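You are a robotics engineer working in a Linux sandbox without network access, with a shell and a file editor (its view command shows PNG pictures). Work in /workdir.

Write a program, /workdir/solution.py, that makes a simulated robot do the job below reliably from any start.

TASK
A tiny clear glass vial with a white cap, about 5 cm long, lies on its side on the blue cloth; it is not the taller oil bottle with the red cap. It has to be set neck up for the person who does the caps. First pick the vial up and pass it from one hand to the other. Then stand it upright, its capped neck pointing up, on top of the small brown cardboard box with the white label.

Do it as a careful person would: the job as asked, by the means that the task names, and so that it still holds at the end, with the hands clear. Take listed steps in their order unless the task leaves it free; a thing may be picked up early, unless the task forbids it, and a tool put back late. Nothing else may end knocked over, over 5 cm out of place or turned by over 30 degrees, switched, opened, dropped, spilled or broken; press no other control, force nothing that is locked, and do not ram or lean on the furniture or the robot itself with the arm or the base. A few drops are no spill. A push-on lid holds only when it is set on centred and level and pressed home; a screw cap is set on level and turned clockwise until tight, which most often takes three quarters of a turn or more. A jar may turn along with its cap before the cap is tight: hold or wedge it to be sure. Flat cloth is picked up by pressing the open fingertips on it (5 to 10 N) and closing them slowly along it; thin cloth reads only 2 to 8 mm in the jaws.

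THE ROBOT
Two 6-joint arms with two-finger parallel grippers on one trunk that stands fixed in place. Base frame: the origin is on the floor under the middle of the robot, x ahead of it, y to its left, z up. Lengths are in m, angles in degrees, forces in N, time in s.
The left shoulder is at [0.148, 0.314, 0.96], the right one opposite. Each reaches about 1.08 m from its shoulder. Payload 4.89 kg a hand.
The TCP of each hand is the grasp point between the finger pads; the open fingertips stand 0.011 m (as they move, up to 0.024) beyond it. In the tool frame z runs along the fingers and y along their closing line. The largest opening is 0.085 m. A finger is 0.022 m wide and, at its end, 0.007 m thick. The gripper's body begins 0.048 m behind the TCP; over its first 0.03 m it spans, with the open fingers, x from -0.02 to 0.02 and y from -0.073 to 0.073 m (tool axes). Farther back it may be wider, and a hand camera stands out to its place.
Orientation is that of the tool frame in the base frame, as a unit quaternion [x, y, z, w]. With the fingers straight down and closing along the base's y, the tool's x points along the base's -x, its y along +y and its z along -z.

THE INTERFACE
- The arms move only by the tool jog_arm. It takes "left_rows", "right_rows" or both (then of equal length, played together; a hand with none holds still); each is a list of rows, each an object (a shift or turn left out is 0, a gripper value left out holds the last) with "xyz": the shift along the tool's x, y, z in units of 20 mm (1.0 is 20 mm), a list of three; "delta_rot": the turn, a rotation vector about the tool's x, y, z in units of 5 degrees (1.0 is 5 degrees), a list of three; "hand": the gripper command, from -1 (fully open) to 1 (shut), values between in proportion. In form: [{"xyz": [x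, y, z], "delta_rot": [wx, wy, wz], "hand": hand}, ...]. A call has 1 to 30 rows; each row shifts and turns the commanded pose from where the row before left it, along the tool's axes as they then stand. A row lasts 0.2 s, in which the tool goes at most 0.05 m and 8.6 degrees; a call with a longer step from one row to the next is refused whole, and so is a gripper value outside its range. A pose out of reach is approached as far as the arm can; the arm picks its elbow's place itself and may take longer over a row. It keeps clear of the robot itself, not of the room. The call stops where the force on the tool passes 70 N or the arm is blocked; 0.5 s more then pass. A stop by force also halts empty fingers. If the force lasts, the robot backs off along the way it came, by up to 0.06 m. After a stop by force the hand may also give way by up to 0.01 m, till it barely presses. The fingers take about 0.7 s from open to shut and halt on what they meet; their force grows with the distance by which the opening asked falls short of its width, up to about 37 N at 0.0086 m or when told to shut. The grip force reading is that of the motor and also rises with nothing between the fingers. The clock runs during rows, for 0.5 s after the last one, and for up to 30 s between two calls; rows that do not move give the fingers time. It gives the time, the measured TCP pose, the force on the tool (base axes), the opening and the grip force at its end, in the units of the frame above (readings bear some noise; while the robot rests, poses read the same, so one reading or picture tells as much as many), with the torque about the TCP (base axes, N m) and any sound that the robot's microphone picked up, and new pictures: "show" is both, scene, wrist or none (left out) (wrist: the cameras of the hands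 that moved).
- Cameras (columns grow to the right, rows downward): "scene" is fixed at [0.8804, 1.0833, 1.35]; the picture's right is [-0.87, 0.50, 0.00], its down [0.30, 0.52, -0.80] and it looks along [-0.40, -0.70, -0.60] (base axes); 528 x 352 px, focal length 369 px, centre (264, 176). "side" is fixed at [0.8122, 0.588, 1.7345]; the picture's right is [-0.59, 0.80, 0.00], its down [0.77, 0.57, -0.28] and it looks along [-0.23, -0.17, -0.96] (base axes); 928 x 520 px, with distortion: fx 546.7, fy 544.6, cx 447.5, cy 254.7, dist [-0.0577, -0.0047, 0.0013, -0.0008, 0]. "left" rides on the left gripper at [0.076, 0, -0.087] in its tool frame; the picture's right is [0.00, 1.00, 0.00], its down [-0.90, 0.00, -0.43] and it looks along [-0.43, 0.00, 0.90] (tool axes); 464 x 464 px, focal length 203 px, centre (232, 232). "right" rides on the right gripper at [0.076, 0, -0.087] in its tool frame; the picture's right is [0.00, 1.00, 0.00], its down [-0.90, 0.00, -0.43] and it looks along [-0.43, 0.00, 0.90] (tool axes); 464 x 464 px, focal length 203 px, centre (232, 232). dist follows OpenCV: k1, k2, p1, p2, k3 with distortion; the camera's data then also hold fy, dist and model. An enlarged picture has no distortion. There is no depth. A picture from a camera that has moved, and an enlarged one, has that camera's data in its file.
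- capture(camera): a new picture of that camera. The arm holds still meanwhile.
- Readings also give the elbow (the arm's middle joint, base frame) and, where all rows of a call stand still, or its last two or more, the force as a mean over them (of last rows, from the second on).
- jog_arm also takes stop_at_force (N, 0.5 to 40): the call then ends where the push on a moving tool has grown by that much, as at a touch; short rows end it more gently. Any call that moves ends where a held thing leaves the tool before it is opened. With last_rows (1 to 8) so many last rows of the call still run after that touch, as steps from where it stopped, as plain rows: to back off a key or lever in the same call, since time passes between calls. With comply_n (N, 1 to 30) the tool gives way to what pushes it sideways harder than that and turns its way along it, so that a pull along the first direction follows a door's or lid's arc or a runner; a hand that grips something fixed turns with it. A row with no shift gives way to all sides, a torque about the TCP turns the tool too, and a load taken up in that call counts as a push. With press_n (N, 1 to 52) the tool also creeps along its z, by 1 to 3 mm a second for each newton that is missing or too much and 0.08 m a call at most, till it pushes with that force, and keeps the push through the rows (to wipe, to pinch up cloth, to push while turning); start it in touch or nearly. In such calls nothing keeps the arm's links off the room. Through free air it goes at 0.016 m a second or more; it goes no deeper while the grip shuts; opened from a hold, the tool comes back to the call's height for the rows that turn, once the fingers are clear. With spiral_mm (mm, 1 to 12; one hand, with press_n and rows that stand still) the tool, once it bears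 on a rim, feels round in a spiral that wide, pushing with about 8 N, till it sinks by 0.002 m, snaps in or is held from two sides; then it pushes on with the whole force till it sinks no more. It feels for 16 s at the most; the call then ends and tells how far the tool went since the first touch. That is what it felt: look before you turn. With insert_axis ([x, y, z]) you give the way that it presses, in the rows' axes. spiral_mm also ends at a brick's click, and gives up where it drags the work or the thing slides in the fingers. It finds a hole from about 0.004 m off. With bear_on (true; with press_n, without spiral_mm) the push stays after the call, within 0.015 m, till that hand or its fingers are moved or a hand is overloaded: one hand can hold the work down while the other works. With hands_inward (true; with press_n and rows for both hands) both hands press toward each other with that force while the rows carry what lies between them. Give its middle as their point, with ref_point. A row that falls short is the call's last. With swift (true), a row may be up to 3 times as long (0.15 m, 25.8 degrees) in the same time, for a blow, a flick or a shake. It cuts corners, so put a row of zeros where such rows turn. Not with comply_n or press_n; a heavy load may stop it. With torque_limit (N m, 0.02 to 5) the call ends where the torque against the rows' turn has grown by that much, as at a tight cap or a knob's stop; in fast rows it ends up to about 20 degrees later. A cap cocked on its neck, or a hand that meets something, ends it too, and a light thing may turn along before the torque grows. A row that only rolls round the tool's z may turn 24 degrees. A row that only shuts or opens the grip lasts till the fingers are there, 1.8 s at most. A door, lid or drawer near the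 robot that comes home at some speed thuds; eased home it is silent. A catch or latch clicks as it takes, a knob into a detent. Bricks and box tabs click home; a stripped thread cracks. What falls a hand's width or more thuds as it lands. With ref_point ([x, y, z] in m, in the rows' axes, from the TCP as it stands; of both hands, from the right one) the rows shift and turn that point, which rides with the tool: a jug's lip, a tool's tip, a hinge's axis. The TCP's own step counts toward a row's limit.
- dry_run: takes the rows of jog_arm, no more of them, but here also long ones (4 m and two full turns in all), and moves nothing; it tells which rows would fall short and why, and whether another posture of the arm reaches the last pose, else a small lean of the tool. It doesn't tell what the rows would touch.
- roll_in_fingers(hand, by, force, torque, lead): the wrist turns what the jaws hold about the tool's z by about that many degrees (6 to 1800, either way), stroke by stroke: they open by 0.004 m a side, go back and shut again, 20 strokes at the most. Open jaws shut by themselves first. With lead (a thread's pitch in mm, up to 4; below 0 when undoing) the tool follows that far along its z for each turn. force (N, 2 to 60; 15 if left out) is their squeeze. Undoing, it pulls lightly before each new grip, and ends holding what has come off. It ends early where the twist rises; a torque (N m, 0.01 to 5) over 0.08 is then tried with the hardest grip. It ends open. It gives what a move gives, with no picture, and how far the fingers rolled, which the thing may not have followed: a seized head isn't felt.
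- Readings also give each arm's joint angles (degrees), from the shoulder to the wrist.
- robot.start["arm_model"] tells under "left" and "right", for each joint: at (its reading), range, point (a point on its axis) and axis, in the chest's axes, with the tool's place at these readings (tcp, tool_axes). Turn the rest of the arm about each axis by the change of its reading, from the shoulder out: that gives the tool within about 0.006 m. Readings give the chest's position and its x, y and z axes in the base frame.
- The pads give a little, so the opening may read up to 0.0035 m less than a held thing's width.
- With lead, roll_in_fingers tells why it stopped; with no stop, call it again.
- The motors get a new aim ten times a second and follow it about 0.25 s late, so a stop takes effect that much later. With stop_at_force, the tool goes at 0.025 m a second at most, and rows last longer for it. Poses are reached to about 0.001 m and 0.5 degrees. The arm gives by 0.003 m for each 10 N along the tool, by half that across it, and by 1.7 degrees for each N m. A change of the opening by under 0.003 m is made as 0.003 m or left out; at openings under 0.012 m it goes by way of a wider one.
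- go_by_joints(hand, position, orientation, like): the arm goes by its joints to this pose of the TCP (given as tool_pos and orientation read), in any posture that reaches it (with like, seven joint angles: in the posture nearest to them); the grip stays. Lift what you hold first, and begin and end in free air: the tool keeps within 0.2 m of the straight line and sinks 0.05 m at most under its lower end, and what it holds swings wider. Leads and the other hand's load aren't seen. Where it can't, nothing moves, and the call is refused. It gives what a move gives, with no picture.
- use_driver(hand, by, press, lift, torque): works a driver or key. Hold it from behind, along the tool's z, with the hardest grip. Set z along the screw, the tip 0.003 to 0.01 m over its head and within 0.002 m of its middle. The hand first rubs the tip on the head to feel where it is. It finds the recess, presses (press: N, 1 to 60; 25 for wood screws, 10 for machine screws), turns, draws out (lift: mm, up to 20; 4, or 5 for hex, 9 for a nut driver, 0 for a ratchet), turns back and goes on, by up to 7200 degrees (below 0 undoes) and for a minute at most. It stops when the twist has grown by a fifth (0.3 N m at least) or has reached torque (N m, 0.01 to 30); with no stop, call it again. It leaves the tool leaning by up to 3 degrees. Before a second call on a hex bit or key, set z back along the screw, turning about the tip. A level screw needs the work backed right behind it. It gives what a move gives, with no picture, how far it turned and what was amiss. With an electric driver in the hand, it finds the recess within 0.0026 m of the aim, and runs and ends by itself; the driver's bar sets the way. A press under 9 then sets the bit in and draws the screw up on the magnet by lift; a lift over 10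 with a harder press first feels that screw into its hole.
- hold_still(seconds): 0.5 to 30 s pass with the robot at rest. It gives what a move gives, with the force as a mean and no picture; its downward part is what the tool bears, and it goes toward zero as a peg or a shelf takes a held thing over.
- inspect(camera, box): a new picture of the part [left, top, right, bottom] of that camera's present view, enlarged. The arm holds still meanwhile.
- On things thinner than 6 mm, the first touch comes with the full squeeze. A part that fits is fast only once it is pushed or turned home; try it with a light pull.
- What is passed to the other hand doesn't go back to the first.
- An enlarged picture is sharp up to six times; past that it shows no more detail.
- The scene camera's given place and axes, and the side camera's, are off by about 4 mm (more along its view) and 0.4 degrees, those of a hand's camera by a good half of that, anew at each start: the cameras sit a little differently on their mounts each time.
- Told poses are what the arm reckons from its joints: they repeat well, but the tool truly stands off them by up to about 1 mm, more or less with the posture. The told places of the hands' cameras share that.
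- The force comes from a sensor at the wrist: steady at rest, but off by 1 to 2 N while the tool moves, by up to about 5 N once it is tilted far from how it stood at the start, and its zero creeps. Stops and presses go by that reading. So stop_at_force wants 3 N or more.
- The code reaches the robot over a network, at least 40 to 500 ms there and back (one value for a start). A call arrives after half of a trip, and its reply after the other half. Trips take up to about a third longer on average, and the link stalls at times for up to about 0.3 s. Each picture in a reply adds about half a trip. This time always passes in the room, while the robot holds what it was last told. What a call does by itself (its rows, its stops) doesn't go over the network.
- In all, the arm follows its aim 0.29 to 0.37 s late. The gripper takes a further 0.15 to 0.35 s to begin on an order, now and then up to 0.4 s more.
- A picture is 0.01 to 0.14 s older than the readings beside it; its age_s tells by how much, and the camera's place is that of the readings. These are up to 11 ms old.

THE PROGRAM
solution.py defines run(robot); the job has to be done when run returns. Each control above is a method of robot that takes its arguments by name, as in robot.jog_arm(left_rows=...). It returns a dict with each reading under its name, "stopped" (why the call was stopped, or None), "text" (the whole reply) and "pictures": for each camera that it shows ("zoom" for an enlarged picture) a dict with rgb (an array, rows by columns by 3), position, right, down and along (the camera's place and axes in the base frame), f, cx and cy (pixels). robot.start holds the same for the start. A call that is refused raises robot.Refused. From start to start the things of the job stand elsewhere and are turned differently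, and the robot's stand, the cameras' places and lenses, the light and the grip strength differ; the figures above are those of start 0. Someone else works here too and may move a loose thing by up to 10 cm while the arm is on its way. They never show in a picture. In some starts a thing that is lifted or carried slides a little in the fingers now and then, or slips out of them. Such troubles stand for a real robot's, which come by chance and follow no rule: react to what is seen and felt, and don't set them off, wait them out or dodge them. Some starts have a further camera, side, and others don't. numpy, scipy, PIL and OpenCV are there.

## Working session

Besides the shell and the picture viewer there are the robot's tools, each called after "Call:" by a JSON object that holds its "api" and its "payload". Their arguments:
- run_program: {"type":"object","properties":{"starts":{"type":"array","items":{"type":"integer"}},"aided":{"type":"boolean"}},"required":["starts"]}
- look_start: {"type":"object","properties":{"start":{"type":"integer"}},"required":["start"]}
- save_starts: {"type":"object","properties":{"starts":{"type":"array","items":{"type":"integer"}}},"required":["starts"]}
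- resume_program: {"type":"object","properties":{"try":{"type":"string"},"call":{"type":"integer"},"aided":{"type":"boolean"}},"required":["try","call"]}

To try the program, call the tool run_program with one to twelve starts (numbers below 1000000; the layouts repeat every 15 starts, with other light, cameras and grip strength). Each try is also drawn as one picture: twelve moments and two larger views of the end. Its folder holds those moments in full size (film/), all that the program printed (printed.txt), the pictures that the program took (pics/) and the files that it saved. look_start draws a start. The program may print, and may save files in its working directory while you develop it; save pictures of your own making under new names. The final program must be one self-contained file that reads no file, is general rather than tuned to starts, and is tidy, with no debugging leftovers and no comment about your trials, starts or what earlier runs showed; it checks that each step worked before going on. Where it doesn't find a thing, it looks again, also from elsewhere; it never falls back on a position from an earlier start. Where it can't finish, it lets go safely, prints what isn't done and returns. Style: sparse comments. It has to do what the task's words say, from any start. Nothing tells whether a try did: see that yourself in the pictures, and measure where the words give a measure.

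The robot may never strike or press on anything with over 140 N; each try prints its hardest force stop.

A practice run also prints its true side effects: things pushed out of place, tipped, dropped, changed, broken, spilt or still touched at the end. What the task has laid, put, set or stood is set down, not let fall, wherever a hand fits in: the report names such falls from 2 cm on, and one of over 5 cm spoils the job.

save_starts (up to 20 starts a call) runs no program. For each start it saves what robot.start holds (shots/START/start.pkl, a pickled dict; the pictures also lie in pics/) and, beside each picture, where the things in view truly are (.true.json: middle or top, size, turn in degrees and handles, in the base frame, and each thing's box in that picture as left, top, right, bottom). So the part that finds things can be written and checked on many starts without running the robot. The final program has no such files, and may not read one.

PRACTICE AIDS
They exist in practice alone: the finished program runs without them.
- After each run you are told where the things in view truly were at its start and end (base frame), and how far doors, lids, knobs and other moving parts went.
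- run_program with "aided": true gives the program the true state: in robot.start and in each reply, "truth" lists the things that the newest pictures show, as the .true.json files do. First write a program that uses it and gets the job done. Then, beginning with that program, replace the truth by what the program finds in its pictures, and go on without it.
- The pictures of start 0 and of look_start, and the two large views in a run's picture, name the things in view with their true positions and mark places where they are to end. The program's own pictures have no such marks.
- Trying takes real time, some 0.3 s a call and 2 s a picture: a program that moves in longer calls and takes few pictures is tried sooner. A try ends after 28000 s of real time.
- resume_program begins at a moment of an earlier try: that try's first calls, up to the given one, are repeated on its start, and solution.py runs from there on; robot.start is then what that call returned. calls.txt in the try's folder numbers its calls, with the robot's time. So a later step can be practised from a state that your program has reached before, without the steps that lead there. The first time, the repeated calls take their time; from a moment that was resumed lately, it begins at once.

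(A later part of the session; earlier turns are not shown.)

```bash
cd /workdir && wc -l dev/*.py && sed -n 1,420p dev/main.py
```

```text
  147 dev/aided1.py
   31 dev/common.py
   86 dev/harness.py
   70 dev/lib.py
  902 dev/main.py
  153 dev/p1_vision.py
    7 dev/show.py
   32 dev/t1.py
   15 dev/t2.py
   24 dev/t3.py
   22 dev/t4.py
 1489 total
"""Pick up the glass vial, pass it to the other hand and stand it, cap up, on the cardboard box."""
from collections import namedtuple
from itertools import product

import cv2
import numpy as np
from scipy import ndimage
from scipy.spatial.distance import cdist
from scipy.spatial.transform import Rotation

X, Y, Z = np.eye(3)
DOWN = np.diag([-1.0, 1.0, -1.0])
OTHER = {"left": "right", "right": "left"}
OUTWARD = {"left": Y, "right": -Y}

# The room: bench top, tallest thing on it, and the corner of the pillar by the left shoulder.
BENCH, TALLEST = 0.76, 0.15
PILLAR_SHORT_OF_BENCH, PILLAR_Y = 0.265, 0.583

# The vial's radius, and the places of its foot, cap rim and cap top along its axis.
RADIUS, FOOT, RIM, TOP = 0.0085, -0.026, 0.014, 0.030
BOX_HALF, LABEL_HALF, BOX_HEIGHT = (0.055, 0.035), (0.040, 0.0225), 0.05

# Fingertip beyond the TCP when nearly shut, half a pad's width, and the opening to approach with.
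TIP, PAD, AJAR, WIDE = 0.0235, 0.011, 0.036, 0.085

# A vial's middle and the way to its cap, or the middle and the long way of the box's top.
Found = namedtuple("Found", "at axis score")


class Setback(Exception):
    """A step did not work, and the job has to be taken up again from where things now are."""


# ---------------------------------------------------------------- geometry

def unit(v):
    return v / np.maximum(np.linalg.norm(v, axis=-1, keepdims=True), 1e-9)


def dot(a, b):
    return np.sum(a * b, axis=-1, keepdims=True)


def heading(angle):
    return np.stack([np.cos(angle), np.sin(angle), np.zeros_like(angle)], -1)


def bearing(v):
    return np.arctan2(v[..., 1], v[..., 0])


def apart(a, b):
    return np.linalg.norm((np.asarray(a) - b)[..., :2], axis=-1)


def degrees_between(a, b):
    return np.degrees(np.arccos(np.clip(a @ b, -1, 1)))


def turn(axis, degrees):
    return Rotation.from_rotvec(np.radians(degrees) * axis).as_matrix()


def swing(a, b):
    return turn(unit(np.cross(a, b)), degrees_between(a, b))


def frame(z, toward_x):
    y = unit(np.cross(z, toward_x))
    return np.column_stack([np.cross(y, z), y, z])


def level_grid(low, high, step, height):
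    x, y = np.mgrid[low[0]:high[0]:step, low[1]:high[1]:step]
    return np.stack([x, y, np.full_like(x, height)], -1)


def over_box(box, points, margin=0.0):
    offset = points - box.at
    return ((np.abs(offset @ box.axis) < BOX_HALF[0] + margin)
            & (np.abs(offset @ np.cross(Z, box.axis)) < BOX_HALF[1] + margin))


def minimise(cost, start, spread, rounds=12, count=300):
    """Cross-entropy search; cost(samples, progress) rates a batch of parameter vectors."""
    rng = np.random.default_rng(0)
    best = mean = np.array(start, float)
    spread = np.array(spread, float)
    for k in range(rounds):
        samples = mean + spread * rng.standard_normal((count, len(mean)))
        samples[:2] = best, mean
        costs = cost(samples, k / (rounds - 1))
        elite = samples[np.argsort(costs)[:count // 10]]
        best, mean, spread = elite[0], elite.mean(0), 0.75 * elite.std(0) + 0.25 * spread
    return best, costs.min()


# ---------------------------------------------------------------- seeing

class View:
    """A picture with its camera, its colour classes and its edges sorted by direction."""
    BINS = 16

    def __init__(self, picture, shift=0.0):
        self.picture = picture
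        self.eye = np.asarray(picture["position"], float) + shift
        self.axes = np.array([picture[k] for k in ("right", "down", "along")], float)
        self.rgb = cv2.GaussianBlur(np.asarray(picture["rgb"], np.float32), (0, 0), 1.0)
        self.size = np.array(self.rgb.shape[1::-1])
        r, g, b = np.moveaxis(self.rgb + 1, -1, 0)
        self.cloth = (r < 0.5 * b) & (g < 0.72 * b) & (b > 25)
        self.white = (self.rgb.min(-1) > 0.72 * self.rgb.max(-1)) & (g > 55)
        self.brown = (r > 1.2 * b) & (g > 1.1 * b) & (r > 0.98 * g) & (g > 0.6 * r)
        self.gaps = None

    def project(self, points):
        x, y, z = np.moveaxis((points - self.eye) @ self.axes.T, -1, 0)
        x, y = np.clip(np.array([x, y]) / np.maximum(z, 1e-6), -1.5, 1.5)
        pic = self.picture
        if pic.get("dist") is not None:
            k1, k2, p1, p2, k3 = np.r_[pic["dist"], np.zeros(5)][:5]
            rr = x * x + y * y
            gain = 1 + rr * (k1 + rr * (k2 + rr * k3))
            x, y = (x * gain + 2 * p1 * x * y + p2 * (rr + 2 * x * x),
                    y * gain + 2 * p2 * x * y + p1 * (rr + 2 * y * y))
        return np.stack([pic["cx"] + pic["f"] * x, pic["cy"] + pic.get("fy", pic["f"]) * y], -1)

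    def scale(self, points):
        return self.picture["f"] / np.maximum((points - self.eye) @ self.axes[2], 0.01)

    def pixels(self, uv):
        cell = np.clip(uv, 0, self.size - 1).astype(int)
        return cell[..., 1], cell[..., 0], np.all((uv >= 0) & (uv < self.size), -1)

    def shows(self, mask, points):
        row, col, inside = self.pixels(self.project(points))
        return mask[row, col] & inside

    def find_edges(self):
        gx, gy = (cv2.Sobel(self.rgb, cv2.CV_32F, *order) for order in ((1, 0), (0, 1)))
        channel = np.argmax(np.hypot(gx, gy), -1)[..., None]
        gx, gy = (8 * np.take_along_axis(g, channel, -1)[..., 0] for g in (gx, gy))
        grain = max(float(np.percentile(np.hypot(gx, gy), 35)), 40.0)
        edges = cv2.Canny(gx.astype(np.int16), gy.astype(np.int16), 2.5 * grain, 4.5 * grain,
                          L2gradient=True) > 0
        along = np.arctan2(gx, -gy)
        aligned = (edges & (np.abs(np.sin(along - np.pi * k / self.BINS)) < 0.3) for k in range(self.BINS))
        self.gaps = np.stack([cv2.distanceTransform(np.uint8(~mask), cv2.DIST_L2, 5) for mask in aligned])

    def support(self, points, tangents, slack):
        """For each outline point, 1 if an edge runs along it, down to 0 if none is within slack (m)."""
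        if self.gaps is None:
            self.find_edges()
        uv = self.project(points)
        way = bearing(self.project(points + 0.001 * tangents) - uv)
        row, col, inside = self.pixels(uv)
        gap = self.gaps[np.rint(way * self.BINS / np.pi).astype(int) % self.BINS, row, col]
        return inside * np.maximum(1 - (gap / np.hypot(slack * self.scale(points), 1.5)) ** 2, 0)


def vial_outline(eye, at, axis):
    """Points and tangents of the vial's outline as seen from eye, and spots on its cap."""
    at, axis = at[:, None], axis[:, None]
    height = dot(eye - at, axis)
    near = unit(eye - at - height * axis)
    side = np.cross(axis, near)
    lengths = np.r_[np.linspace(FOOT + 0.003, RIM - 0.003, 7), np.linspace(RIM + 0.002, TOP - 0.003, 4)]
    points = [at + lengths[:, None] * axis + sign * RADIUS * side for sign in (-1, 1)]
    tangents = [np.broadcast_to(axis, points[0].shape)] * 2
    arc = np.linspace(-1.0, 1.0, 6)[:, None]
    for level, far in ((TOP, height > TOP), (RIM, False), (FOOT, height < FOOT)):
        out = np.where(far, -near, near)
        points.append(at + level * axis + 0.93 * RADIUS * (np.cos(arc) * out + np.sin(arc) * side))
        tangents.append(np.cos(arc) * side - np.sin(arc) * out)
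    spots = [at + level * axis + RADIUS * (np.cos(0.8 * arc) * near + np.sin(0.8 * arc) * side)
             for level in (RIM + 0.004, TOP - 0.004)]
    return [np.concatenate(part, 1) for part in (points, tangents, spots)]


def rate_vial(view, at, axis, slack):
    points, tangents, spots = vial_outline(view.eye, at, axis)
    return view.support(points, tangents, slack).mean(1) * (0.4 + 0.6 * view.shows(view.white, spots).mean(1))


def rectangle(at, axis, half):
    at, axis = at[:, None], axis[:, None]
    across = np.cross(Z, axis)
    steps = np.linspace(-0.85, 0.85, 6)[:, None]
    sides = [(at + sign * a * u + steps * b * v, v + 0 * steps)
             for a, u, b, v in ((half[0], axis, half[1], across), (half[1], across, half[0], axis))
             for sign in (-1, 1)]
    return [np.concatenate(part, 1) for part in zip(*sides)]


def rate_box(view, at, axis, slack):
    edges = sum(view.support(*rectangle(at, axis, half), slack).mean(1) for half in (BOX_HALF, LABEL_HALF))
    border = view.shows(view.brown, rectangle(at, axis, np.add(BOX_HALF, LABEL_HALF) / 2)[0])
    label = view.shows(view.white, rectangle(at, axis, np.subtract(LABEL_HALF, 0.004))[0])
    return 0.35 * edges + 0.3 * (border & label).mean(1)


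def refine(view, rate, guess):
    """Fit place, distance and turn about the vertical of a thing that rests on something level."""
    sight = unit(view.eye - guess.at)

    def pose(s):
        axis = Rotation.from_rotvec(s[:, 3:] * Z).apply(guess.axis)
        return guess.at + s[:, :3] @ np.array([X, Y, sight]), axis

    best, cost = minimise(lambda s, done: -rate(view, *pose(s), 0.004 - 0.0032 * done),
                          np.zeros(4), [0.002, 0.002, 0.008, 0.1])
    at, axis = pose(best[None])
    return Found(at[0], axis[0], -cost)


def best_fits(view, rate, at, axis, count):
    """The best of many trial poses, well apart from each other, refined and ranked."""
    if not len(at):
        return []
    scores = np.concatenate([rate(view, at[k:k + 4000], axis[k:k + 4000], 0.0035)
                             for k in range(0, len(at), 4000)])
    fits = []
    while len(fits) < count and scores.max() > 0.35:
        k = np.argmax(scores)
        fits.append(refine(view, rate, Found(at[k], axis[k], scores[k])))
        scores[(np.linalg.norm(at - at[k], axis=1) < 0.015) & (axis @ axis[k] > 0.7)] = 0
    return sorted(fits, key=lambda fit: -fit.score)


def see_vials(view, low, high, box, count=4):
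    """Likely vials between two corners, lying or standing, on the bench or on the box."""
    middle_of_cap = (RIM + TOP) / 2
    ring = heading(np.radians(np.arange(0, 360, 45)))
    ats, axes = [], []
    for on_box, standing in product((False, True) if box else (False,), (False, True)):
        height = BENCH + on_box * BOX_HEIGHT + (middle_of_cap - FOOT if standing else RADIUS)
        caps = level_grid(low, high, 0.003, height).reshape(-1, 3)
        caps = caps[view.shows(view.white, caps)]
        if box:
            caps = caps[over_box(box, caps, 0.02 if on_box else -0.005) == on_box]
        caps = caps[view.shows(view.white, caps[:, None] + 0.004 * ring).mean(1) > 0.8]
        if not on_box:
            caps = caps[view.shows(view.white, caps[:, None] + 0.017 * ring).mean(1) < 0.7]
        ways = Z[None] if standing else heading(np.radians(np.arange(0, 360, 10)))
        ats.append((caps[:, None] - middle_of_cap * ways).reshape(-1, 3))
        axes.append(np.tile(ways, (len(caps), 1)))
    return best_fits(view, rate_vial, np.concatenate(ats), np.concatenate(axes), count)


def see_box(view, low, high):
    grid = level_grid(low, high, 0.005, BENCH + BOX_HEIGHT)
    white = ndimage.uniform_filter(1.0 * view.shows(view.white, grid), 7)
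    brown = ndimage.uniform_filter(1.0 * view.shows(view.brown, grid), 19)
    middles = grid[(white > 0.4) & (brown > 0.12)]
    ways = heading(np.radians(np.arange(0, 180, 10)))
    fits = best_fits(view, rate_box, np.repeat(middles, len(ways), 0), np.tile(ways, (len(middles), 1)), 2)
    return fits[0] if fits and fits[0].score > 0.6 else None


def mount_error(view, at, axes, opening):
    """How far a hand camera sits off its told place (tool axes), from the edges of its open fingers."""
    points, tangents = [], []
    for sign in (-1, 1):
        for (x, y), z in product(((PAD, 0.002), (PAD, 0.0072), (-PAD, 0.0005)), np.linspace(-0.02, 0.002, 4)):
            points.append([x, sign * (opening / 2 + y), z])
            tangents.append(axes[:, 2])
        for y, z in product(np.linspace(0.0035, 0.0057, 4), (0.008, -0.025)):
            points.append([PAD, sign * (opening / 2 + y), z])
            tangents.append(axes[:, 1])

    def misfit(errors, slack):
        return -view.support(at + (points - errors[:, None]) @ axes.T, np.array(tangents), slack).mean(1)

    trials = 0.001 * np.mgrid[-10:11, -10:11, -14:15].reshape(3, -1).T
    error, cost = minimise(lambda s, done: misfit(s, 0.0005), trials[np.argmin(misfit(trials, 0.001))], [0.001] * 3)
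    return error if cost < -0.6 else None


def see_held_vial(views, at, axes, expected):
    """The vial's pose (tool axes) between the pads of the hand that has this pose."""
    def pose(s):
        axis = Rotation.from_rotvec(s[:, 3:4] * Y).apply(expected.axis) + s[:, 4:] * Y
        return expected.at + s[:, :3], unit(axis)

    def score(s, slack):
        middle, axis = pose(s)
        total = 0
        for view in views:
            points, tangents, _ = vial_outline(view.eye, at + middle @ axes.T, axis @ axes.T)
            local, eye = (points - at) @ axes, (view.eye - at) @ axes
            seen = np.ones(points.shape[:2], bool)
            for face in (RADIUS, RADIUS + 0.007):
                if abs(eye[1]) > 0.04:
                    share = (np.sign(eye[1]) * face - local[..., 1:2]) / (eye[1] - local[..., 1:2])
                    crossing = local + share * (eye - local)
                    seen &= (np.abs(crossing[..., 0]) > PAD + 0.001) | (crossing[..., 2] > TIP + 0.001)
            total += np.where(seen, view.support(points, tangents, slack), 0.6).mean(1)
        return total / len(views)

    spread = np.array([0.004, 0.0006, 0.004, 0.15, 0.02])
    best, _ = minimise(lambda s, done: 0.004 * np.sum((s / spread) ** 2, 1) - score(s, 0.003 - 0.0023 * done),
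                       np.zeros(5), spread, rounds=14, count=1200)
    middle, axis = pose(best[None])
    return Found(middle[0], axis[0], score(best[None], 0.0007)[0])


# ---------------------------------------------------------------- room to move

class Bench:
    """How high things may stand on the bench: space through which cloth was seen is free."""
    CELL, LOW, HIGH = 0.01, np.array([0.25, -0.55]), np.array([1.15, 1.15])

    def __init__(self):
        self.cells = level_grid(self.LOW, self.HIGH, self.CELL, BENCH)
        self.levels = np.arange(0.005, TALLEST, self.CELL)
        self.heights = np.full(self.cells.shape[:2], TALLEST)
        self.edge = None

    def carve(self, view, doubt):
        cloth = ndimage.binary_erosion(view.cloth, iterations=doubt)
        free = view.shows(cloth, self.cells[:, :, None] + self.levels[:, None] * Z)
        self.heights = np.minimum(self.heights, np.where(free, self.levels - 0.005, TALLEST).min(-1))

    def find_edge(self, views):
        grid = level_grid(self.LOW, self.HIGH, 0.004, BENCH)
        fronts = []
        for view in views:
            cloth = ndimage.binary_opening(view.shows(view.cloth, grid), iterations=3)
            if cloth.any():
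                fronts.append(np.percentile(grid[cloth.argmax(0)[cloth.any(0)], 0, 0], 15))
        if not fronts:
            raise Setback("the blue cloth is not to be seen")
        self.edge = np.mean(fronts)

    def settle(self, box):
        heights = np.where(self.cells[..., 0] < self.edge + 0.02, 0.0, self.heights)
        if box:
            heights[over_box(box, self.cells, 0.03)] = 0.0
            heights[over_box(box, self.cells, 0.004)] = BOX_HEIGHT
        solid = np.arange(-0.005, 0.35, self.CELL) < heights[..., None]
        self.room = (ndimage.distance_transform_edt(~solid) - 0.5) * self.CELL
        bare = (heights == 0) & (self.cells[..., 0] > self.edge)
        self.bare = ndimage.distance_transform_edt(bare) * self.CELL

    def clearance(self, points):
        cell = (points - np.r_[self.LOW, BENCH - 0.005]) / self.CELL
        below = np.minimum(cell[..., 2], 0) * self.CELL
        return below + ndimage.map_coordinates(self.room, np.moveaxis(cell, -1, 0), order=1, mode="nearest")

    def bare_cloth_around(self, point):
        cell = (point[:2] - self.LOW) / self.CELL
        return ndimage.map_coordinates(self.bare, cell[:, None], order=1)[0]

    def pillar_clearance(self, points):
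        beyond = (points[..., :2] - [self.edge - PILLAR_SHORT_OF_BENCH, PILLAR_Y]) * [1, -1]
        beyond[..., 0] += 0.18 * np.minimum(beyond[..., 1], 0)
        return np.linalg.norm(np.maximum(beyond, 0), axis=-1) + np.minimum(beyond.max(-1), 0)


class Arm:
    """Closed-form kinematics of an arm with its elbow up, and spheres that cover it."""
    HAND = np.array([[0, s * y, z, r] for y, z, r in ((0.018, 0.012, 0.014), (0.026, -0.015, 0.02),
                                                      (0.042, -0.045, 0.024), (0.042, -0.07, 0.024))
                     for s in (-1, 1)]
                    + [[0.08, 0, -0.1, 0.036], [0, 0, -0.09, 0.045], [0, 0, -0.14, 0.047],
                       [0, 0, -0.19, 0.047], [0, 0, -0.245, 0.06]])
    RADII = np.r_[HAND[:, 3], 0.065, 0.065, 0.045, 0.045, 0.045, 0.065]
    FINGERS = 4

    def __init__(self, model, chest):
        points = np.array(model["point"] + [model["tcp"]]) + chest
        normal, pointing = np.array(model["axis"][1]), np.array(model["axis"][6])
        self.base = points[0]
        self.elbow_offset, self.wrist_offset = (points[[3, 5]] - self.base) @ normal
        self.upper = np.linalg.norm(np.cross(points[3] - points[1], normal))
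        self.fore = np.linalg.norm(points[4] - points[3])
        self.wrist = abs((points[6] - points[5]) @ model["axis"][5])
        self.hand = abs((points[7] - points[5]) @ pointing)

    def solve(self, at, axes):
        """Sphere centres, the wrist's axis, and how far each pose lies beyond easy reach."""
        pointing = axes[..., 2]
        centre = at - self.hand * pointing - self.base
        aside = np.clip(self.wrist_offset / np.linalg.norm(centre[..., :2], axis=-1), -1, 1)
        out = heading(bearing(centre) - np.arcsin(aside))
        normal = np.cross(Z, out)
        wrist_axis = unit(np.cross(pointing, normal))
        second = centre - self.wrist * wrist_axis
        reach, rise = dot(second, out), second[..., 2:]
        span = np.hypot(reach, rise)
        lift = np.arctan2(rise, reach) + np.arccos(
            np.clip((self.upper ** 2 + span ** 2 - self.fore ** 2) / (2 * self.upper * span), -1, 1))
        elbow = self.upper * (np.cos(lift) * out + np.sin(lift) * Z) + self.elbow_offset * normal
        first = second + (self.elbow_offset - self.wrist_offset) * normal
        links = np.stack([second] + [first + k / 4 * (elbow - first) for k in range(5)], -2) + self.base
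        hand = at[..., None, :] + self.HAND[:, :3] @ np.swapaxes(axes, -1, -2)
        roll = np.arccos(np.clip(-dot(wrist_axis, axes[..., 0]), -1, 1))
        limits = [span - (self.upper + self.fore - 0.03), 0.1 - reach,
                  0.3 * (np.abs(dot(pointing, normal)) - 0.92), 0.1 * (roll - np.radians(163))]
        return np.concatenate([hand, links], -2), wrist_axis, np.maximum(limits, 0).sum(0)[..., 0]

    def coordinates(self, at, axes):
        """A pose as place, lean and yaw, the yaw counted so that the wrist need not pass its stop."""
        lean = swing(-Z, axes[:, 2])
        middle = bearing(lean.T @ self.solve(at, axes)[1])
        yaw = middle + (bearing(-lean.T @ axes[:, 0]) - middle + np.pi) % (2 * np.pi) - np.pi
        return np.r_[at, Rotation.from_matrix(lean).as_rotvec()[:2], yaw]


def poses_of(coordinates):
    flat = coordinates.reshape(-1, 6)
    axes = (Rotation.from_rotvec(flat[:, 3:] * (X + Y)) * Rotation.from_rotvec(flat[:, 3:] * Z)).as_matrix()
    return coordinates[..., :3], (axes @ DOWN).reshape(coordinates.shape[:-1] + (3, 3))


# ---------------------------------------------------------------- the robot

class Body:
    """Moves, grips and pictures; notices when the vial leaves the hand that holds it."""
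```

```bash
cd /workdir && sed -n 420,902p dev/main.py
```

```text
    """Moves, grips and pictures; notices when the vial leaves the hand that holds it."""
    MARGIN = 0.025

    def __init__(self, robot):
        self.robot = robot
        self.state = robot.start
        self.arms = {hand: Arm(robot.start["arm_model"][hand], robot.start["chest position"]) for hand in OTHER}
        self.mounts = dict.fromkeys(OTHER)
        self.bench = Bench()
        self.holder = None
        self.held = None

    def pose(self, hand):
        return (np.array(self.state[hand + "_tool_pos"], float),
                Rotation.from_quat(self.state[hand + "_orientation"]).as_matrix())

    def view(self, camera, picture):
        if self.mounts.get(camera) is None:
            return View(picture)
        return View(picture, self.pose(camera)[1] @ self.mounts[camera])

    def look(self, camera):
        return self.view(camera, self.robot.capture(camera=camera)["pictures"][camera])

    def zoom(self, camera, point, width, wide=None):
        wide = wide or self.look(camera)
        half = np.clip(width * wide.scale(point) / wide.size[1], 1 / 6, 1) * wide.size / 2
        middle = np.clip(wide.project(point), half, wide.size - half)
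        box = [int(round(v)) for v in np.r_[middle - half, middle + half]]
        return self.view(camera, self.robot.inspect(camera=camera, box=box)["pictures"]["zoom"])

    def calibrate(self, hand):
        if self.mounts[hand] is None:
            at, axes = self.pose(hand)
            view = self.zoom(hand, at + axes @ [PAD, 0, -0.01], 0.15)
            self.mounts[hand] = mount_error(view, at, axes, self.state[hand + "_grip_width"])

    def grips_vial(self, hand):
        return abs(self.state[hand + "_grip_width"] - 2 * RADIUS) < 0.004

    def check_hold(self):
        if self.holder and not self.grips_vial(self.holder):
            self.holder = None
            raise Setback("the vial slipped out of the fingers")

    def grip(self, hand, opening):
        if abs(self.state[hand + "_grip_width"] - opening) > 0.002:
            self.state = self.robot.jog_arm(**{hand + "_rows": [{"hand": 1 - 2 * opening / WIDE}]})
            self.check_hold()

    def follow(self, hand, waypoints, speed, force=None):
        """Go along waypoints (Arm.coordinates); returns why the arm stopped early, if it did."""
        legs = np.diff(waypoints, axis=0)
        turns = np.linalg.norm(legs[:, 3:5], axis=1) + np.abs(legs[:, 5])
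        ticks = np.r_[0, np.cumsum(np.maximum(np.linalg.norm(legs[:, :3], axis=1) / (0.2 * speed), turns / 0.11))]
        share = np.linspace(0, 1, int(np.ceil(ticks[-1])) + 2)
        if force is None:
            share = share - 0.25 * np.sin(2 * np.pi * share) / (2 * np.pi)
        at, axes = poses_of(np.column_stack([np.interp(share * ticks[-1], ticks, c) for c in waypoints.T]))
        rows = [{"xyz": ((at[k + 1] - at[k]) @ axes[k] / 0.02).tolist(),
                 "delta_rot": (Rotation.from_matrix(axes[k].T @ axes[k + 1]).as_rotvec(degrees=True) / 5).tolist()}
                for k in range(len(at) - 1)]
        guard = {} if force is None else {"stop_at_force": force}
        for k in range(0, len(rows), 30):
            self.state = self.robot.jog_arm(**{hand + "_rows": rows[k:k + 30]}, **guard)
            stopped = self.state["stopped"]
            if stopped and self.holder:
                self.state = self.robot.hold_still(seconds=0.5)
            self.check_hold()
            if stopped:
                return stopped
        return None

    def line(self, hand, at, axes=None):
        start = self.pose(hand)
        ends = start, (at, start[1] if axes is None else axes)
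        return np.array([self.arms[hand].coordinates(*end) for end in ends])

    def feel(self, hand, at, speed=0.01, force=4.0):
        """Go slowly toward a place; true if something was touched on the way."""
        return self.follow(hand, self.line(hand, at), speed, force) is not None

    def move(self, hand, at, axes=None, speed=0.08, via=None):
        stopped = self.follow(hand, self.line(hand, at, axes) if via is None else via, speed)
        if stopped or np.linalg.norm(self.pose(hand)[0] - at) > 0.015:
            raise Setback(f"the {hand} arm did not get where it should ({stopped or 'out of reach'})")

    def rise(self, hand, by):
        self.move(hand, self.pose(hand)[0] + by * Z, speed=0.05)

    def crowding(self, hand, at, axes, fingers=True, other=True):
        """By how much (m) poses of a hand eat into the margins round the room and the other arm."""
        centres, _, excess = self.arms[hand].solve(at, axes)
        gaps = np.minimum(self.bench.clearance(centres), self.bench.pillar_clearance(centres))
        if other:
            others = self.arms[OTHER[hand]].solve(*self.pose(OTHER[hand]))[0]
            gaps = np.minimum(gaps, (cdist(centres.reshape(-1, 3), others) - Arm.RADII).min(1).reshape(gaps.shape))
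        gaps = (gaps - Arm.RADII)[..., 0 if fingers else Arm.FINGERS:].min(-1)
        if fingers and self.holder == hand:
            for end in (FOOT + RADIUS, TOP - RADIUS):
                tip = at + axes @ (self.held.at + end * self.held.axis)
                gaps = np.minimum(gaps, self.bench.clearance(tip) - RADIUS)
        return np.maximum(self.MARGIN - gaps, 0) + 2 * excess

    def choose(self, hand, options, **checks):
        """The best of (place, axes, dislike) options, room to move counting most."""
        at, axes, dislike = (np.array(part) for part in zip(*options))
        crowding = self.crowding(hand, at, axes, **checks)
        k = np.argmin(dislike + 100 * crowding)
        return at[k], axes[k], crowding[k]

    def travel(self, hand, at, axes):
        """Go to a pose by a way that keeps clear of things, and low if the hand holds the vial."""
        start, end = self.line(hand, at, axes)
        share = np.linspace(0, 1, 25)[:, None]
        bends = np.sin(np.pi * share * [1, 2, 3])

        def way(s):
            detour = bends @ s.reshape(-1, 3, 5)
            return start + share * (end - start) + np.pad(detour, ((0, 0), (0, 0), (0, 1)))

        def cost(s, done):
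            path = way(s)
            crowding = self.crowding(hand, *poses_of(path))
            steps = np.linalg.norm(np.diff(path, axis=1) * [1, 1, 1, 0.15, 0.15, 0], axis=-1)
            height = (path[..., 2] - BENCH).mean(1) if self.holder == hand else 0
            return np.sqrt(24 * np.sum(steps ** 2, 1)) + 3 * height + 60 * crowding.mean(1) + 20 * crowding.max(1)

        best = np.zeros(15)
        if self.crowding(hand, *poses_of(way(best))).max() > 0.002:
            spread = np.outer([1, 0.5, 0.3], [0.07, 0.07, 0.05, 0.1, 0.1]).ravel()
            best, _ = minimise(cost, best, spread, rounds=20, count=150)
        crowding = self.crowding(hand, *poses_of(way(best)))[0]
        if crowding.max() > max(0.8 * self.MARGIN, crowding[0] + 0.004, crowding[-1] + 0.004):
            raise Setback(f"there is no clear way for the {hand} arm")
        self.move(hand, at, speed=0.12 if self.holder == hand else 0.17, via=way(best)[0])


# ---------------------------------------------------------------- the job

class Job(Body):
    SURE = 0.75

    def __init__(self, robot):
        super().__init__(robot)
        self.fixed_cameras = [name for name in ("side", "scene") if name in robot.start["pictures"]]
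        self.surveyed = False
        self.box = None
        self.vial = None
        self.giver = None
        self.passed = False
        self.released = False

    def region(self, point=None, radius=None):
        low, high = np.array([self.bench.edge - 0.03, Bench.LOW[1]]), Bench.HIGH
        return (low, high) if point is None else (np.maximum(point[:2] - radius, low), point[:2] + radius)

    def survey(self):
        """Look over the bench with both hands to learn where there is room."""
        for camera in self.fixed_cameras:
            self.bench.carve(View(self.robot.start["pictures"][camera]), 4)
        views = []
        for hand, y in (("right", -0.05), ("left", 0.38)):
            self.calibrate(hand)
            self.bench.carve(self.look(hand), 1)
            self.move(hand, np.array([0.59, y, BENCH + 0.27]), DOWN, speed=0.15)
            self.calibrate(hand)
            views.append(self.look(hand))
            self.bench.carve(views[-1], 1)
        self.bench.find_edge(views)
        self.bench.settle(None)
        self.surveyed = True

    def look_down_on(self, hand, point):
        """Bring a hand's camera over a point, as nearly as there is room."""
        options = []
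        for x, y, height in product(np.arange(-0.1, 0.16, 0.05), np.arange(-0.2, 0.21, 0.05), (0.2, 0.24)):
            at = np.array([point[0] + x + 0.04, point[1] + y, BENCH + height])
            options.append((at, DOWN, 3 * np.hypot(x, y) + height))
        at, axes, crowding = self.choose(hand, options, other=False)
        if crowding > 0.01:
            return False
        self.make_room(hand, at, axes)
        self.travel(hand, at, axes)
        return True

    def make_room(self, hand, at, axes):
        """Take the other hand to its own side if it is near a pose that this one needs."""
        idle = OTHER[hand]
        needed = self.arms[hand].solve(at, axes)[0]
        if idle == self.holder or cdist(needed, self.arms[idle].solve(*self.pose(idle))[0]).min() > 0.2:
            return
        self.travel(idle, 0.55 * X + 0.45 * OUTWARD[idle] + (BENCH + 0.27) * Z, DOWN)

    def lookouts(self, hand, near):
        """Cameras to search with: a hand's over the likeliest place, the fixed ones, the hand's elsewhere."""
        spots = level_grid((self.bench.edge + 0.1, -0.25), (0.9, 0.9), 0.22, BENCH).reshape(-1, 3)
        if self.look_down_on(hand, near):
            yield hand
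        yield from self.fixed_cameras + [OTHER[hand]]
        for spot in sorted(spots, key=lambda spot: apart(spot, near)):
            if spot @ OUTWARD[hand] > -0.35 and self.look_down_on(hand, spot):
                yield hand

    def spot_box(self, camera):
        box = see_box(self.look(camera), *self.region())
        if box:
            self.box = box
            self.bench.settle(box)
        return box

    def find_box(self, hand):
        if self.spot_box(hand) or self.spot_box(OTHER[hand]):
            return
        near = self.box.at if self.box else self.pose(hand)[0]
        if not any(self.spot_box(camera) for camera in self.lookouts(hand, near)):
            raise Setback("the box is not to be seen")

    def spot_vial_at(self, camera, point, wide=None):
        fits = see_vials(self.zoom(camera, point, 0.13, wide), *self.region(point, 0.055), self.box, 3)
        return fits[0] if fits and fits[0].score > self.SURE else None

    def find_vial(self, hand, near):
        for camera in self.lookouts(hand, near):
            wide = self.look(camera)
            if camera == hand:
                self.bench.carve(wide, 1)
                self.bench.settle(self.box)
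            for guess in see_vials(wide, *self.region(), self.box, 6)[:4]:
                vial = self.spot_vial_at(camera, guess.at, wide)
                if vial:
                    return vial
        raise Setback("the vial is not to be seen")

    def grasps(self, vial):
        """Ways to take the vial: by its foot to pass it on, or leaning over its cap to stand it up."""
        if vial.axis[2] > 0.5 and self.passed:
            return [(vial.at + (TIP + 0.002) * Z, turn(Z, yaw) @ DOWN, abs(yaw) / 200) for yaw in range(-90, 91, 30)]
        if vial.axis[2] > 0.5:
            ways = [unit(heading(np.radians(yaw)) - 0.7 * Z) for yaw in range(-120, 121, 20)]
            return [(vial.at - 0.008 * Z - 0.012 * way, frame(way, Z), -way[0]) for way in ways]
        options = []
        best_lean, along = (-45, 0.004) if self.passed else (0, -0.014)
        leans = (-55, -45, -35, -25) if self.passed else (-10, 0, 10, 20, 30)
        for lean, side in product(leans, (1, -1)):
            sin, cos = np.sin(np.radians(lean)), np.cos(np.radians(lean))
            pointing = sin * vial.axis - cos * Z
            back = (TIP * cos + (PAD - 0.002) * abs(sin) - RADIUS) / cos
            options.append((vial.at + along * vial.axis - back * pointing, frame(pointing, side * vial.axis),
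                            abs(lean - best_lean) / 50 + (0.6 if (side > 0) == self.passed else 0)))
        return options

    def pick_up(self, hand):
        self.grip(hand, AJAR)
        for _ in range(4):
            options = self.grasps(self.vial)
            at, axes, dislike = (np.array(part) for part in zip(*options))
            dislike += 100 * self.crowding(hand, at + 0.06 * Z, axes, fingers=False, other=False)
            at, axes, _ = self.choose(hand, zip(at, axes, dislike), fingers=False, other=False)
            if self.arms[hand].solve(at, axes)[2] > 0.015:
                raise Setback(f"the vial is out of the {hand} hand's reach")
            self.make_room(hand, at, axes)
            self.travel(hand, at + 0.06 * Z, axes)
            before, seen = self.vial, self.spot_vial_at(hand, self.vial.at)
            if not seen:
                raise Setback("the vial is no longer where it was")
            self.vial = seen
            if np.linalg.norm(seen.at - before.at) < 0.005 and degrees_between(seen.axis, before.axis) < 3:
                break
        else:
            raise Setback("the vial does not lie still")
        at = at + seen.at - before.at
        self.move(hand, at + 0.05 * Z, axes)
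        touched = self.feel(hand, at + 0.006 * Z, speed=0.025)
        if not touched:
            touched = self.feel(hand, at - (0.004 * Z if seen.axis[2] < 0.5 else 0))
        if touched:
            if self.pose(hand)[0][2] > at[2] + 0.005:
                raise Setback("the hand met something beside the vial")
            self.rise(hand, 0.002)
        self.grip(hand, 0)
        if not self.grips_vial(hand):
            raise Setback("the fingers missed the vial")
        at, axes = self.pose(hand)
        self.held = Found((seen.at - at) @ axes * (X + Z), unit(seen.axis @ axes * (X + Z)), seen.score)
        self.holder, self.released = hand, False
        self.rise(hand, 0.04)

    def measure_hold(self):
        """See how the vial now sits in the fingers; true if that is as it was thought to be."""
        at, axes = self.pose(self.holder)
        views = [self.zoom(camera, at + axes @ self.held.at, 0.11) for camera in OTHER]
        before, seen = self.held, see_held_vial(views, at, axes, self.held)
        if seen.score < 0.62:
            return False
        self.held = seen
        return np.linalg.norm(seen.at - before.at) < 0.003 and degrees_between(seen.axis, before.axis) < 4

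    def offering(self, spot, toward):
        """The holder's pose that shows the cap, slanting up, toward the other hand; and the cap's way."""
        slant = np.pi / 4 - np.arcsin(self.held.axis[2]) / 2
        way = np.cos(slant) * toward + np.sin(slant) * Z
        axes = frame(way, -Z) @ frame(self.held.axis, Z).T
        return spot - axes @ self.held.at, axes, way

    def taking(self, at, axes, short):
        """The pose of the other hand, end-on over the cap and crosswise to a holder at this pose."""
        corners = np.array([[x, 0, z] for x in (-PAD, PAD) for z in (-0.01, TIP)])
        tips = max(0.002, ((corners - self.held.at) @ self.held.axis).max() + 0.004)
        way = axes @ self.held.axis
        camera_side = -axes[:, 1] * np.sign(axes[0, 1])
        return at + axes @ self.held.at + (tips + TIP + short) * way, frame(-way, camera_side)

    def meeting_pose(self):
        """Where to offer the vial: low over bare cloth, near the box, with room for both arms."""
        giver, taker = self.holder, OTHER[self.holder]
        spots = level_grid((self.bench.edge + 0.08, -0.2), (self.bench.edge + 0.27, 0.45), 0.04, BENCH)
        options, takes = [], []
        for spot, height, yaw in product(spots.reshape(-1, 3), (0.055, 0.08, 0.11, 0.15), (-20, 0, 20)):
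            at, axes, _ = self.offering(spot + height * Z, turn(Z, yaw) @ OUTWARD[taker])
            detour = apart(spot, self.pose(giver)[0]) + apart(spot, self.box.at)
            bare = min(self.bench.bare_cloth_around(spot), 0.1)
            options.append((at, axes, detour + 5 * height - 10 * bare + abs(yaw) / 200))
            takes.append(self.taking(at, axes, 0.02))
        squeeze = self.crowding(taker, *(np.array(part) for part in zip(*takes)), other=False)
        options = [(at, axes, dislike + 100 * s) for (at, axes, dislike), s in zip(options, squeeze)]
        return self.choose(giver, options, other=False)[:2]

    def hand_over(self):
        giver, taker = self.holder, OTHER[self.holder]
        offer = self.meeting_pose()
        self.grip(taker, AJAR)
        self.travel(taker, *self.taking(*offer, 0.13))
        self.travel(giver, *offer)
        for short in (0.06, 0.045, 0.045, 0.045, 0.045):
            self.move(taker, *self.taking(*self.pose(giver), short))
            if self.measure_hold():
                break
        else:
            raise Setback("the vial cannot be made out in the fingers")
        self.move(taker, *self.taking(*self.pose(giver), 0.035))
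        goal = self.taking(*self.pose(giver), 0)[0]
        self.feel(taker, goal, speed=0.025)
        if np.linalg.norm(self.pose(taker)[0] - goal) > 0.008:
            raise Setback("the other hand did not get round the cap")
        self.grip(taker, 0)
        if not self.grips_vial(taker):
            raise Setback("the other hand missed the vial")
        (old_at, old_axes), (at, axes) = self.pose(giver), self.pose(taker)
        self.held = Found((old_at + old_axes @ self.held.at - at) @ axes * (X + Z),
                          unit(old_axes @ self.held.axis @ axes * (X + Z)), self.held.score)
        self.holder = taker
        self.grip(giver, AJAR)
        self.passed = True
        self.move(giver, old_at + 0.02 * axes[:, 2] - 0.06 * old_axes[:, 2], speed=0.05)

    def standing(self, gap, yaw=0):
        """The holder's pose with the vial upright, its foot a gap above the middle of the box."""
        axes = self.pose(self.holder)[1]
        axes = turn(Z, yaw) @ swing(axes @ self.held.axis, Z) @ axes
        return self.box.at + (gap - FOOT) * Z - axes @ self.held.at, axes

    def watch(self, hand, point, busy):
        """Put a free hand where its camera sees a point from the side of the other hand's pose."""
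        needed = self.arms[OTHER[hand]].solve(*busy)[0]
        options = []
        for yaw, away, up in product(range(-75, 76, 15), (0.2, 0.25, 0.3), (0.02, 0.07, 0.12)):
            out = turn(Z, yaw) @ OUTWARD[hand]
            at, axes = point + away * out + up * Z, frame(unit(-out - Z), Z)
            squeeze = max(0.17 - cdist(needed, self.arms[hand].solve(at, axes)[0]).min(), 0)
            options.append((at, axes, 2 * away + 3 * up - abs(out @ busy[1][:, 1]) + abs(yaw) / 300 + 50 * squeeze))
        self.travel(hand, *self.choose(hand, options)[:2])

    def set_down(self):
        hand, watcher = self.holder, OTHER[self.holder]
        poses = [self.standing(0.02, yaw) for yaw in range(0, 360, 15)]
        options = [(at, axes, axes[0, 0] / 2 - axes[0, 2] - abs(axes[1, 1])) for at, axes in poses]
        at, axes, _ = self.choose(hand, options, fingers=False, other=False)
        self.watch(watcher, self.box.at + 0.04 * Z, (at, axes))
        place = self.box.at
        self.find_box(watcher)
        self.travel(hand, at + self.box.at - place, axes)
        for _ in range(5):
            place = self.box.at
            self.find_box(watcher)
            if apart(place, self.box.at) > 0.01:
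                return
            settled = self.measure_hold()
            self.move(hand, *self.standing(0.01 if settled else 0.02), speed=0.04)
            if settled:
                break
        else:
            raise Setback("the vial cannot be made out in the fingers")
        level = self.standing(0)[0]
        for _ in range(3):
            if not self.feel(hand, level - 0.008 * Z, speed=0.008):
                raise Setback("the vial did not meet the box")
            if self.pose(hand)[0][2] < level[2] + 0.006:
                break
        at, axes = self.pose(hand)
        self.vial = Found(at + axes @ self.held.at, Z, 0)
        self.holder, self.released = None, True
        self.grip(hand, AJAR)
        self.rise(hand, 0.07)

    def stands_on_box(self, vial):
        return bool(vial and vial.axis[2] > 0.5 and vial.at[2] > self.box.at[2] + 0.01
                    and over_box(self.box, vial.at, -RADIUS))

    def attempt(self):
        """Carry the job on from where it stands; true once the vial is seen standing on the box."""
        if not self.surveyed:
            self.survey()
        if not self.box:
            self.find_box("right")
        if not self.giver:
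            self.vial = self.find_vial("left", np.array([self.bench.edge + 0.25, 0.6, BENCH]))
            self.giver = "left" if self.vial.at[1] > self.box.at[1] else "right"
            self.pick_up(self.giver)
        if not self.holder:
            hand = OTHER[self.giver] if self.passed else self.giver
            self.grip(hand, WIDE)
            self.vial = self.find_vial(hand, self.pose(hand)[0])
            if self.released and self.stands_on_box(self.vial):
                return True
            self.pick_up(hand)
        if not self.passed:
            self.hand_over()
        hand = self.holder
        self.set_down()
        if self.holder:
            return False
        done = any(self.stands_on_box(self.spot_vial_at(camera, self.vial.at)) for camera in (OTHER[hand], hand))
        self.rise(hand, 0.08)
        return done

    def regroup(self):
        """After a setback: empty hands open and draw back, and a held vial is lifted a little."""
        for hand in sorted(OTHER, key=lambda hand: hand == self.holder):
            at, axes = self.pose(hand)
            try:
                if hand != self.holder:
                    self.grip(hand, max(AJAR, self.state[hand + "_grip_width"]))
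                    if np.linalg.norm(at - self.pose(OTHER[hand])[0]) < 0.1:
                        self.move(hand, at - 0.06 * axes[:, 2])
                height = self.pose(hand)[0][2] - BENCH
                if height < 0.13:
                    self.rise(hand, min(0.06, 0.14 - height))
            except Setback as setback:
                print(f"While drawing back: {setback}.")

    def let_go(self):
        """Lay a held vial down on bare cloth."""
        hand = self.holder
        at, axes = self.pose(hand)
        spots = level_grid(*self.region(at, 0.25), 0.03, BENCH + 0.1).reshape(-1, 3)
        options = [(spot, axes, apart(spot, at) - 10 * min(self.bench.bare_cloth_around(spot), 0.07))
                   for spot in spots]
        at, axes, _ = self.choose(hand, options)
        self.travel(hand, at, axes)
        self.feel(hand, at - 0.1 * Z, speed=0.02)
        self.holder = None
        self.grip(hand, AJAR)
        self.rise(hand, 0.08)


def run(robot):
    job = Job(robot)
    for _ in range(10):
        try:
            if job.attempt():
                print("Done: the vial was passed from hand to hand and stands cap up on the box.")
                return
        except (Setback, robot.Refused) as setback:
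            print(f"Setback: {setback}.")
            job.regroup()
    try:
        if job.holder:
            job.let_go()
    except (Setback, robot.Refused) as setback:
        print(f"While letting go: {setback}.")
    print("Not done: " + ("" if job.passed else "passing the vial to the other hand, and ")
          + "standing the vial on the box.")
```

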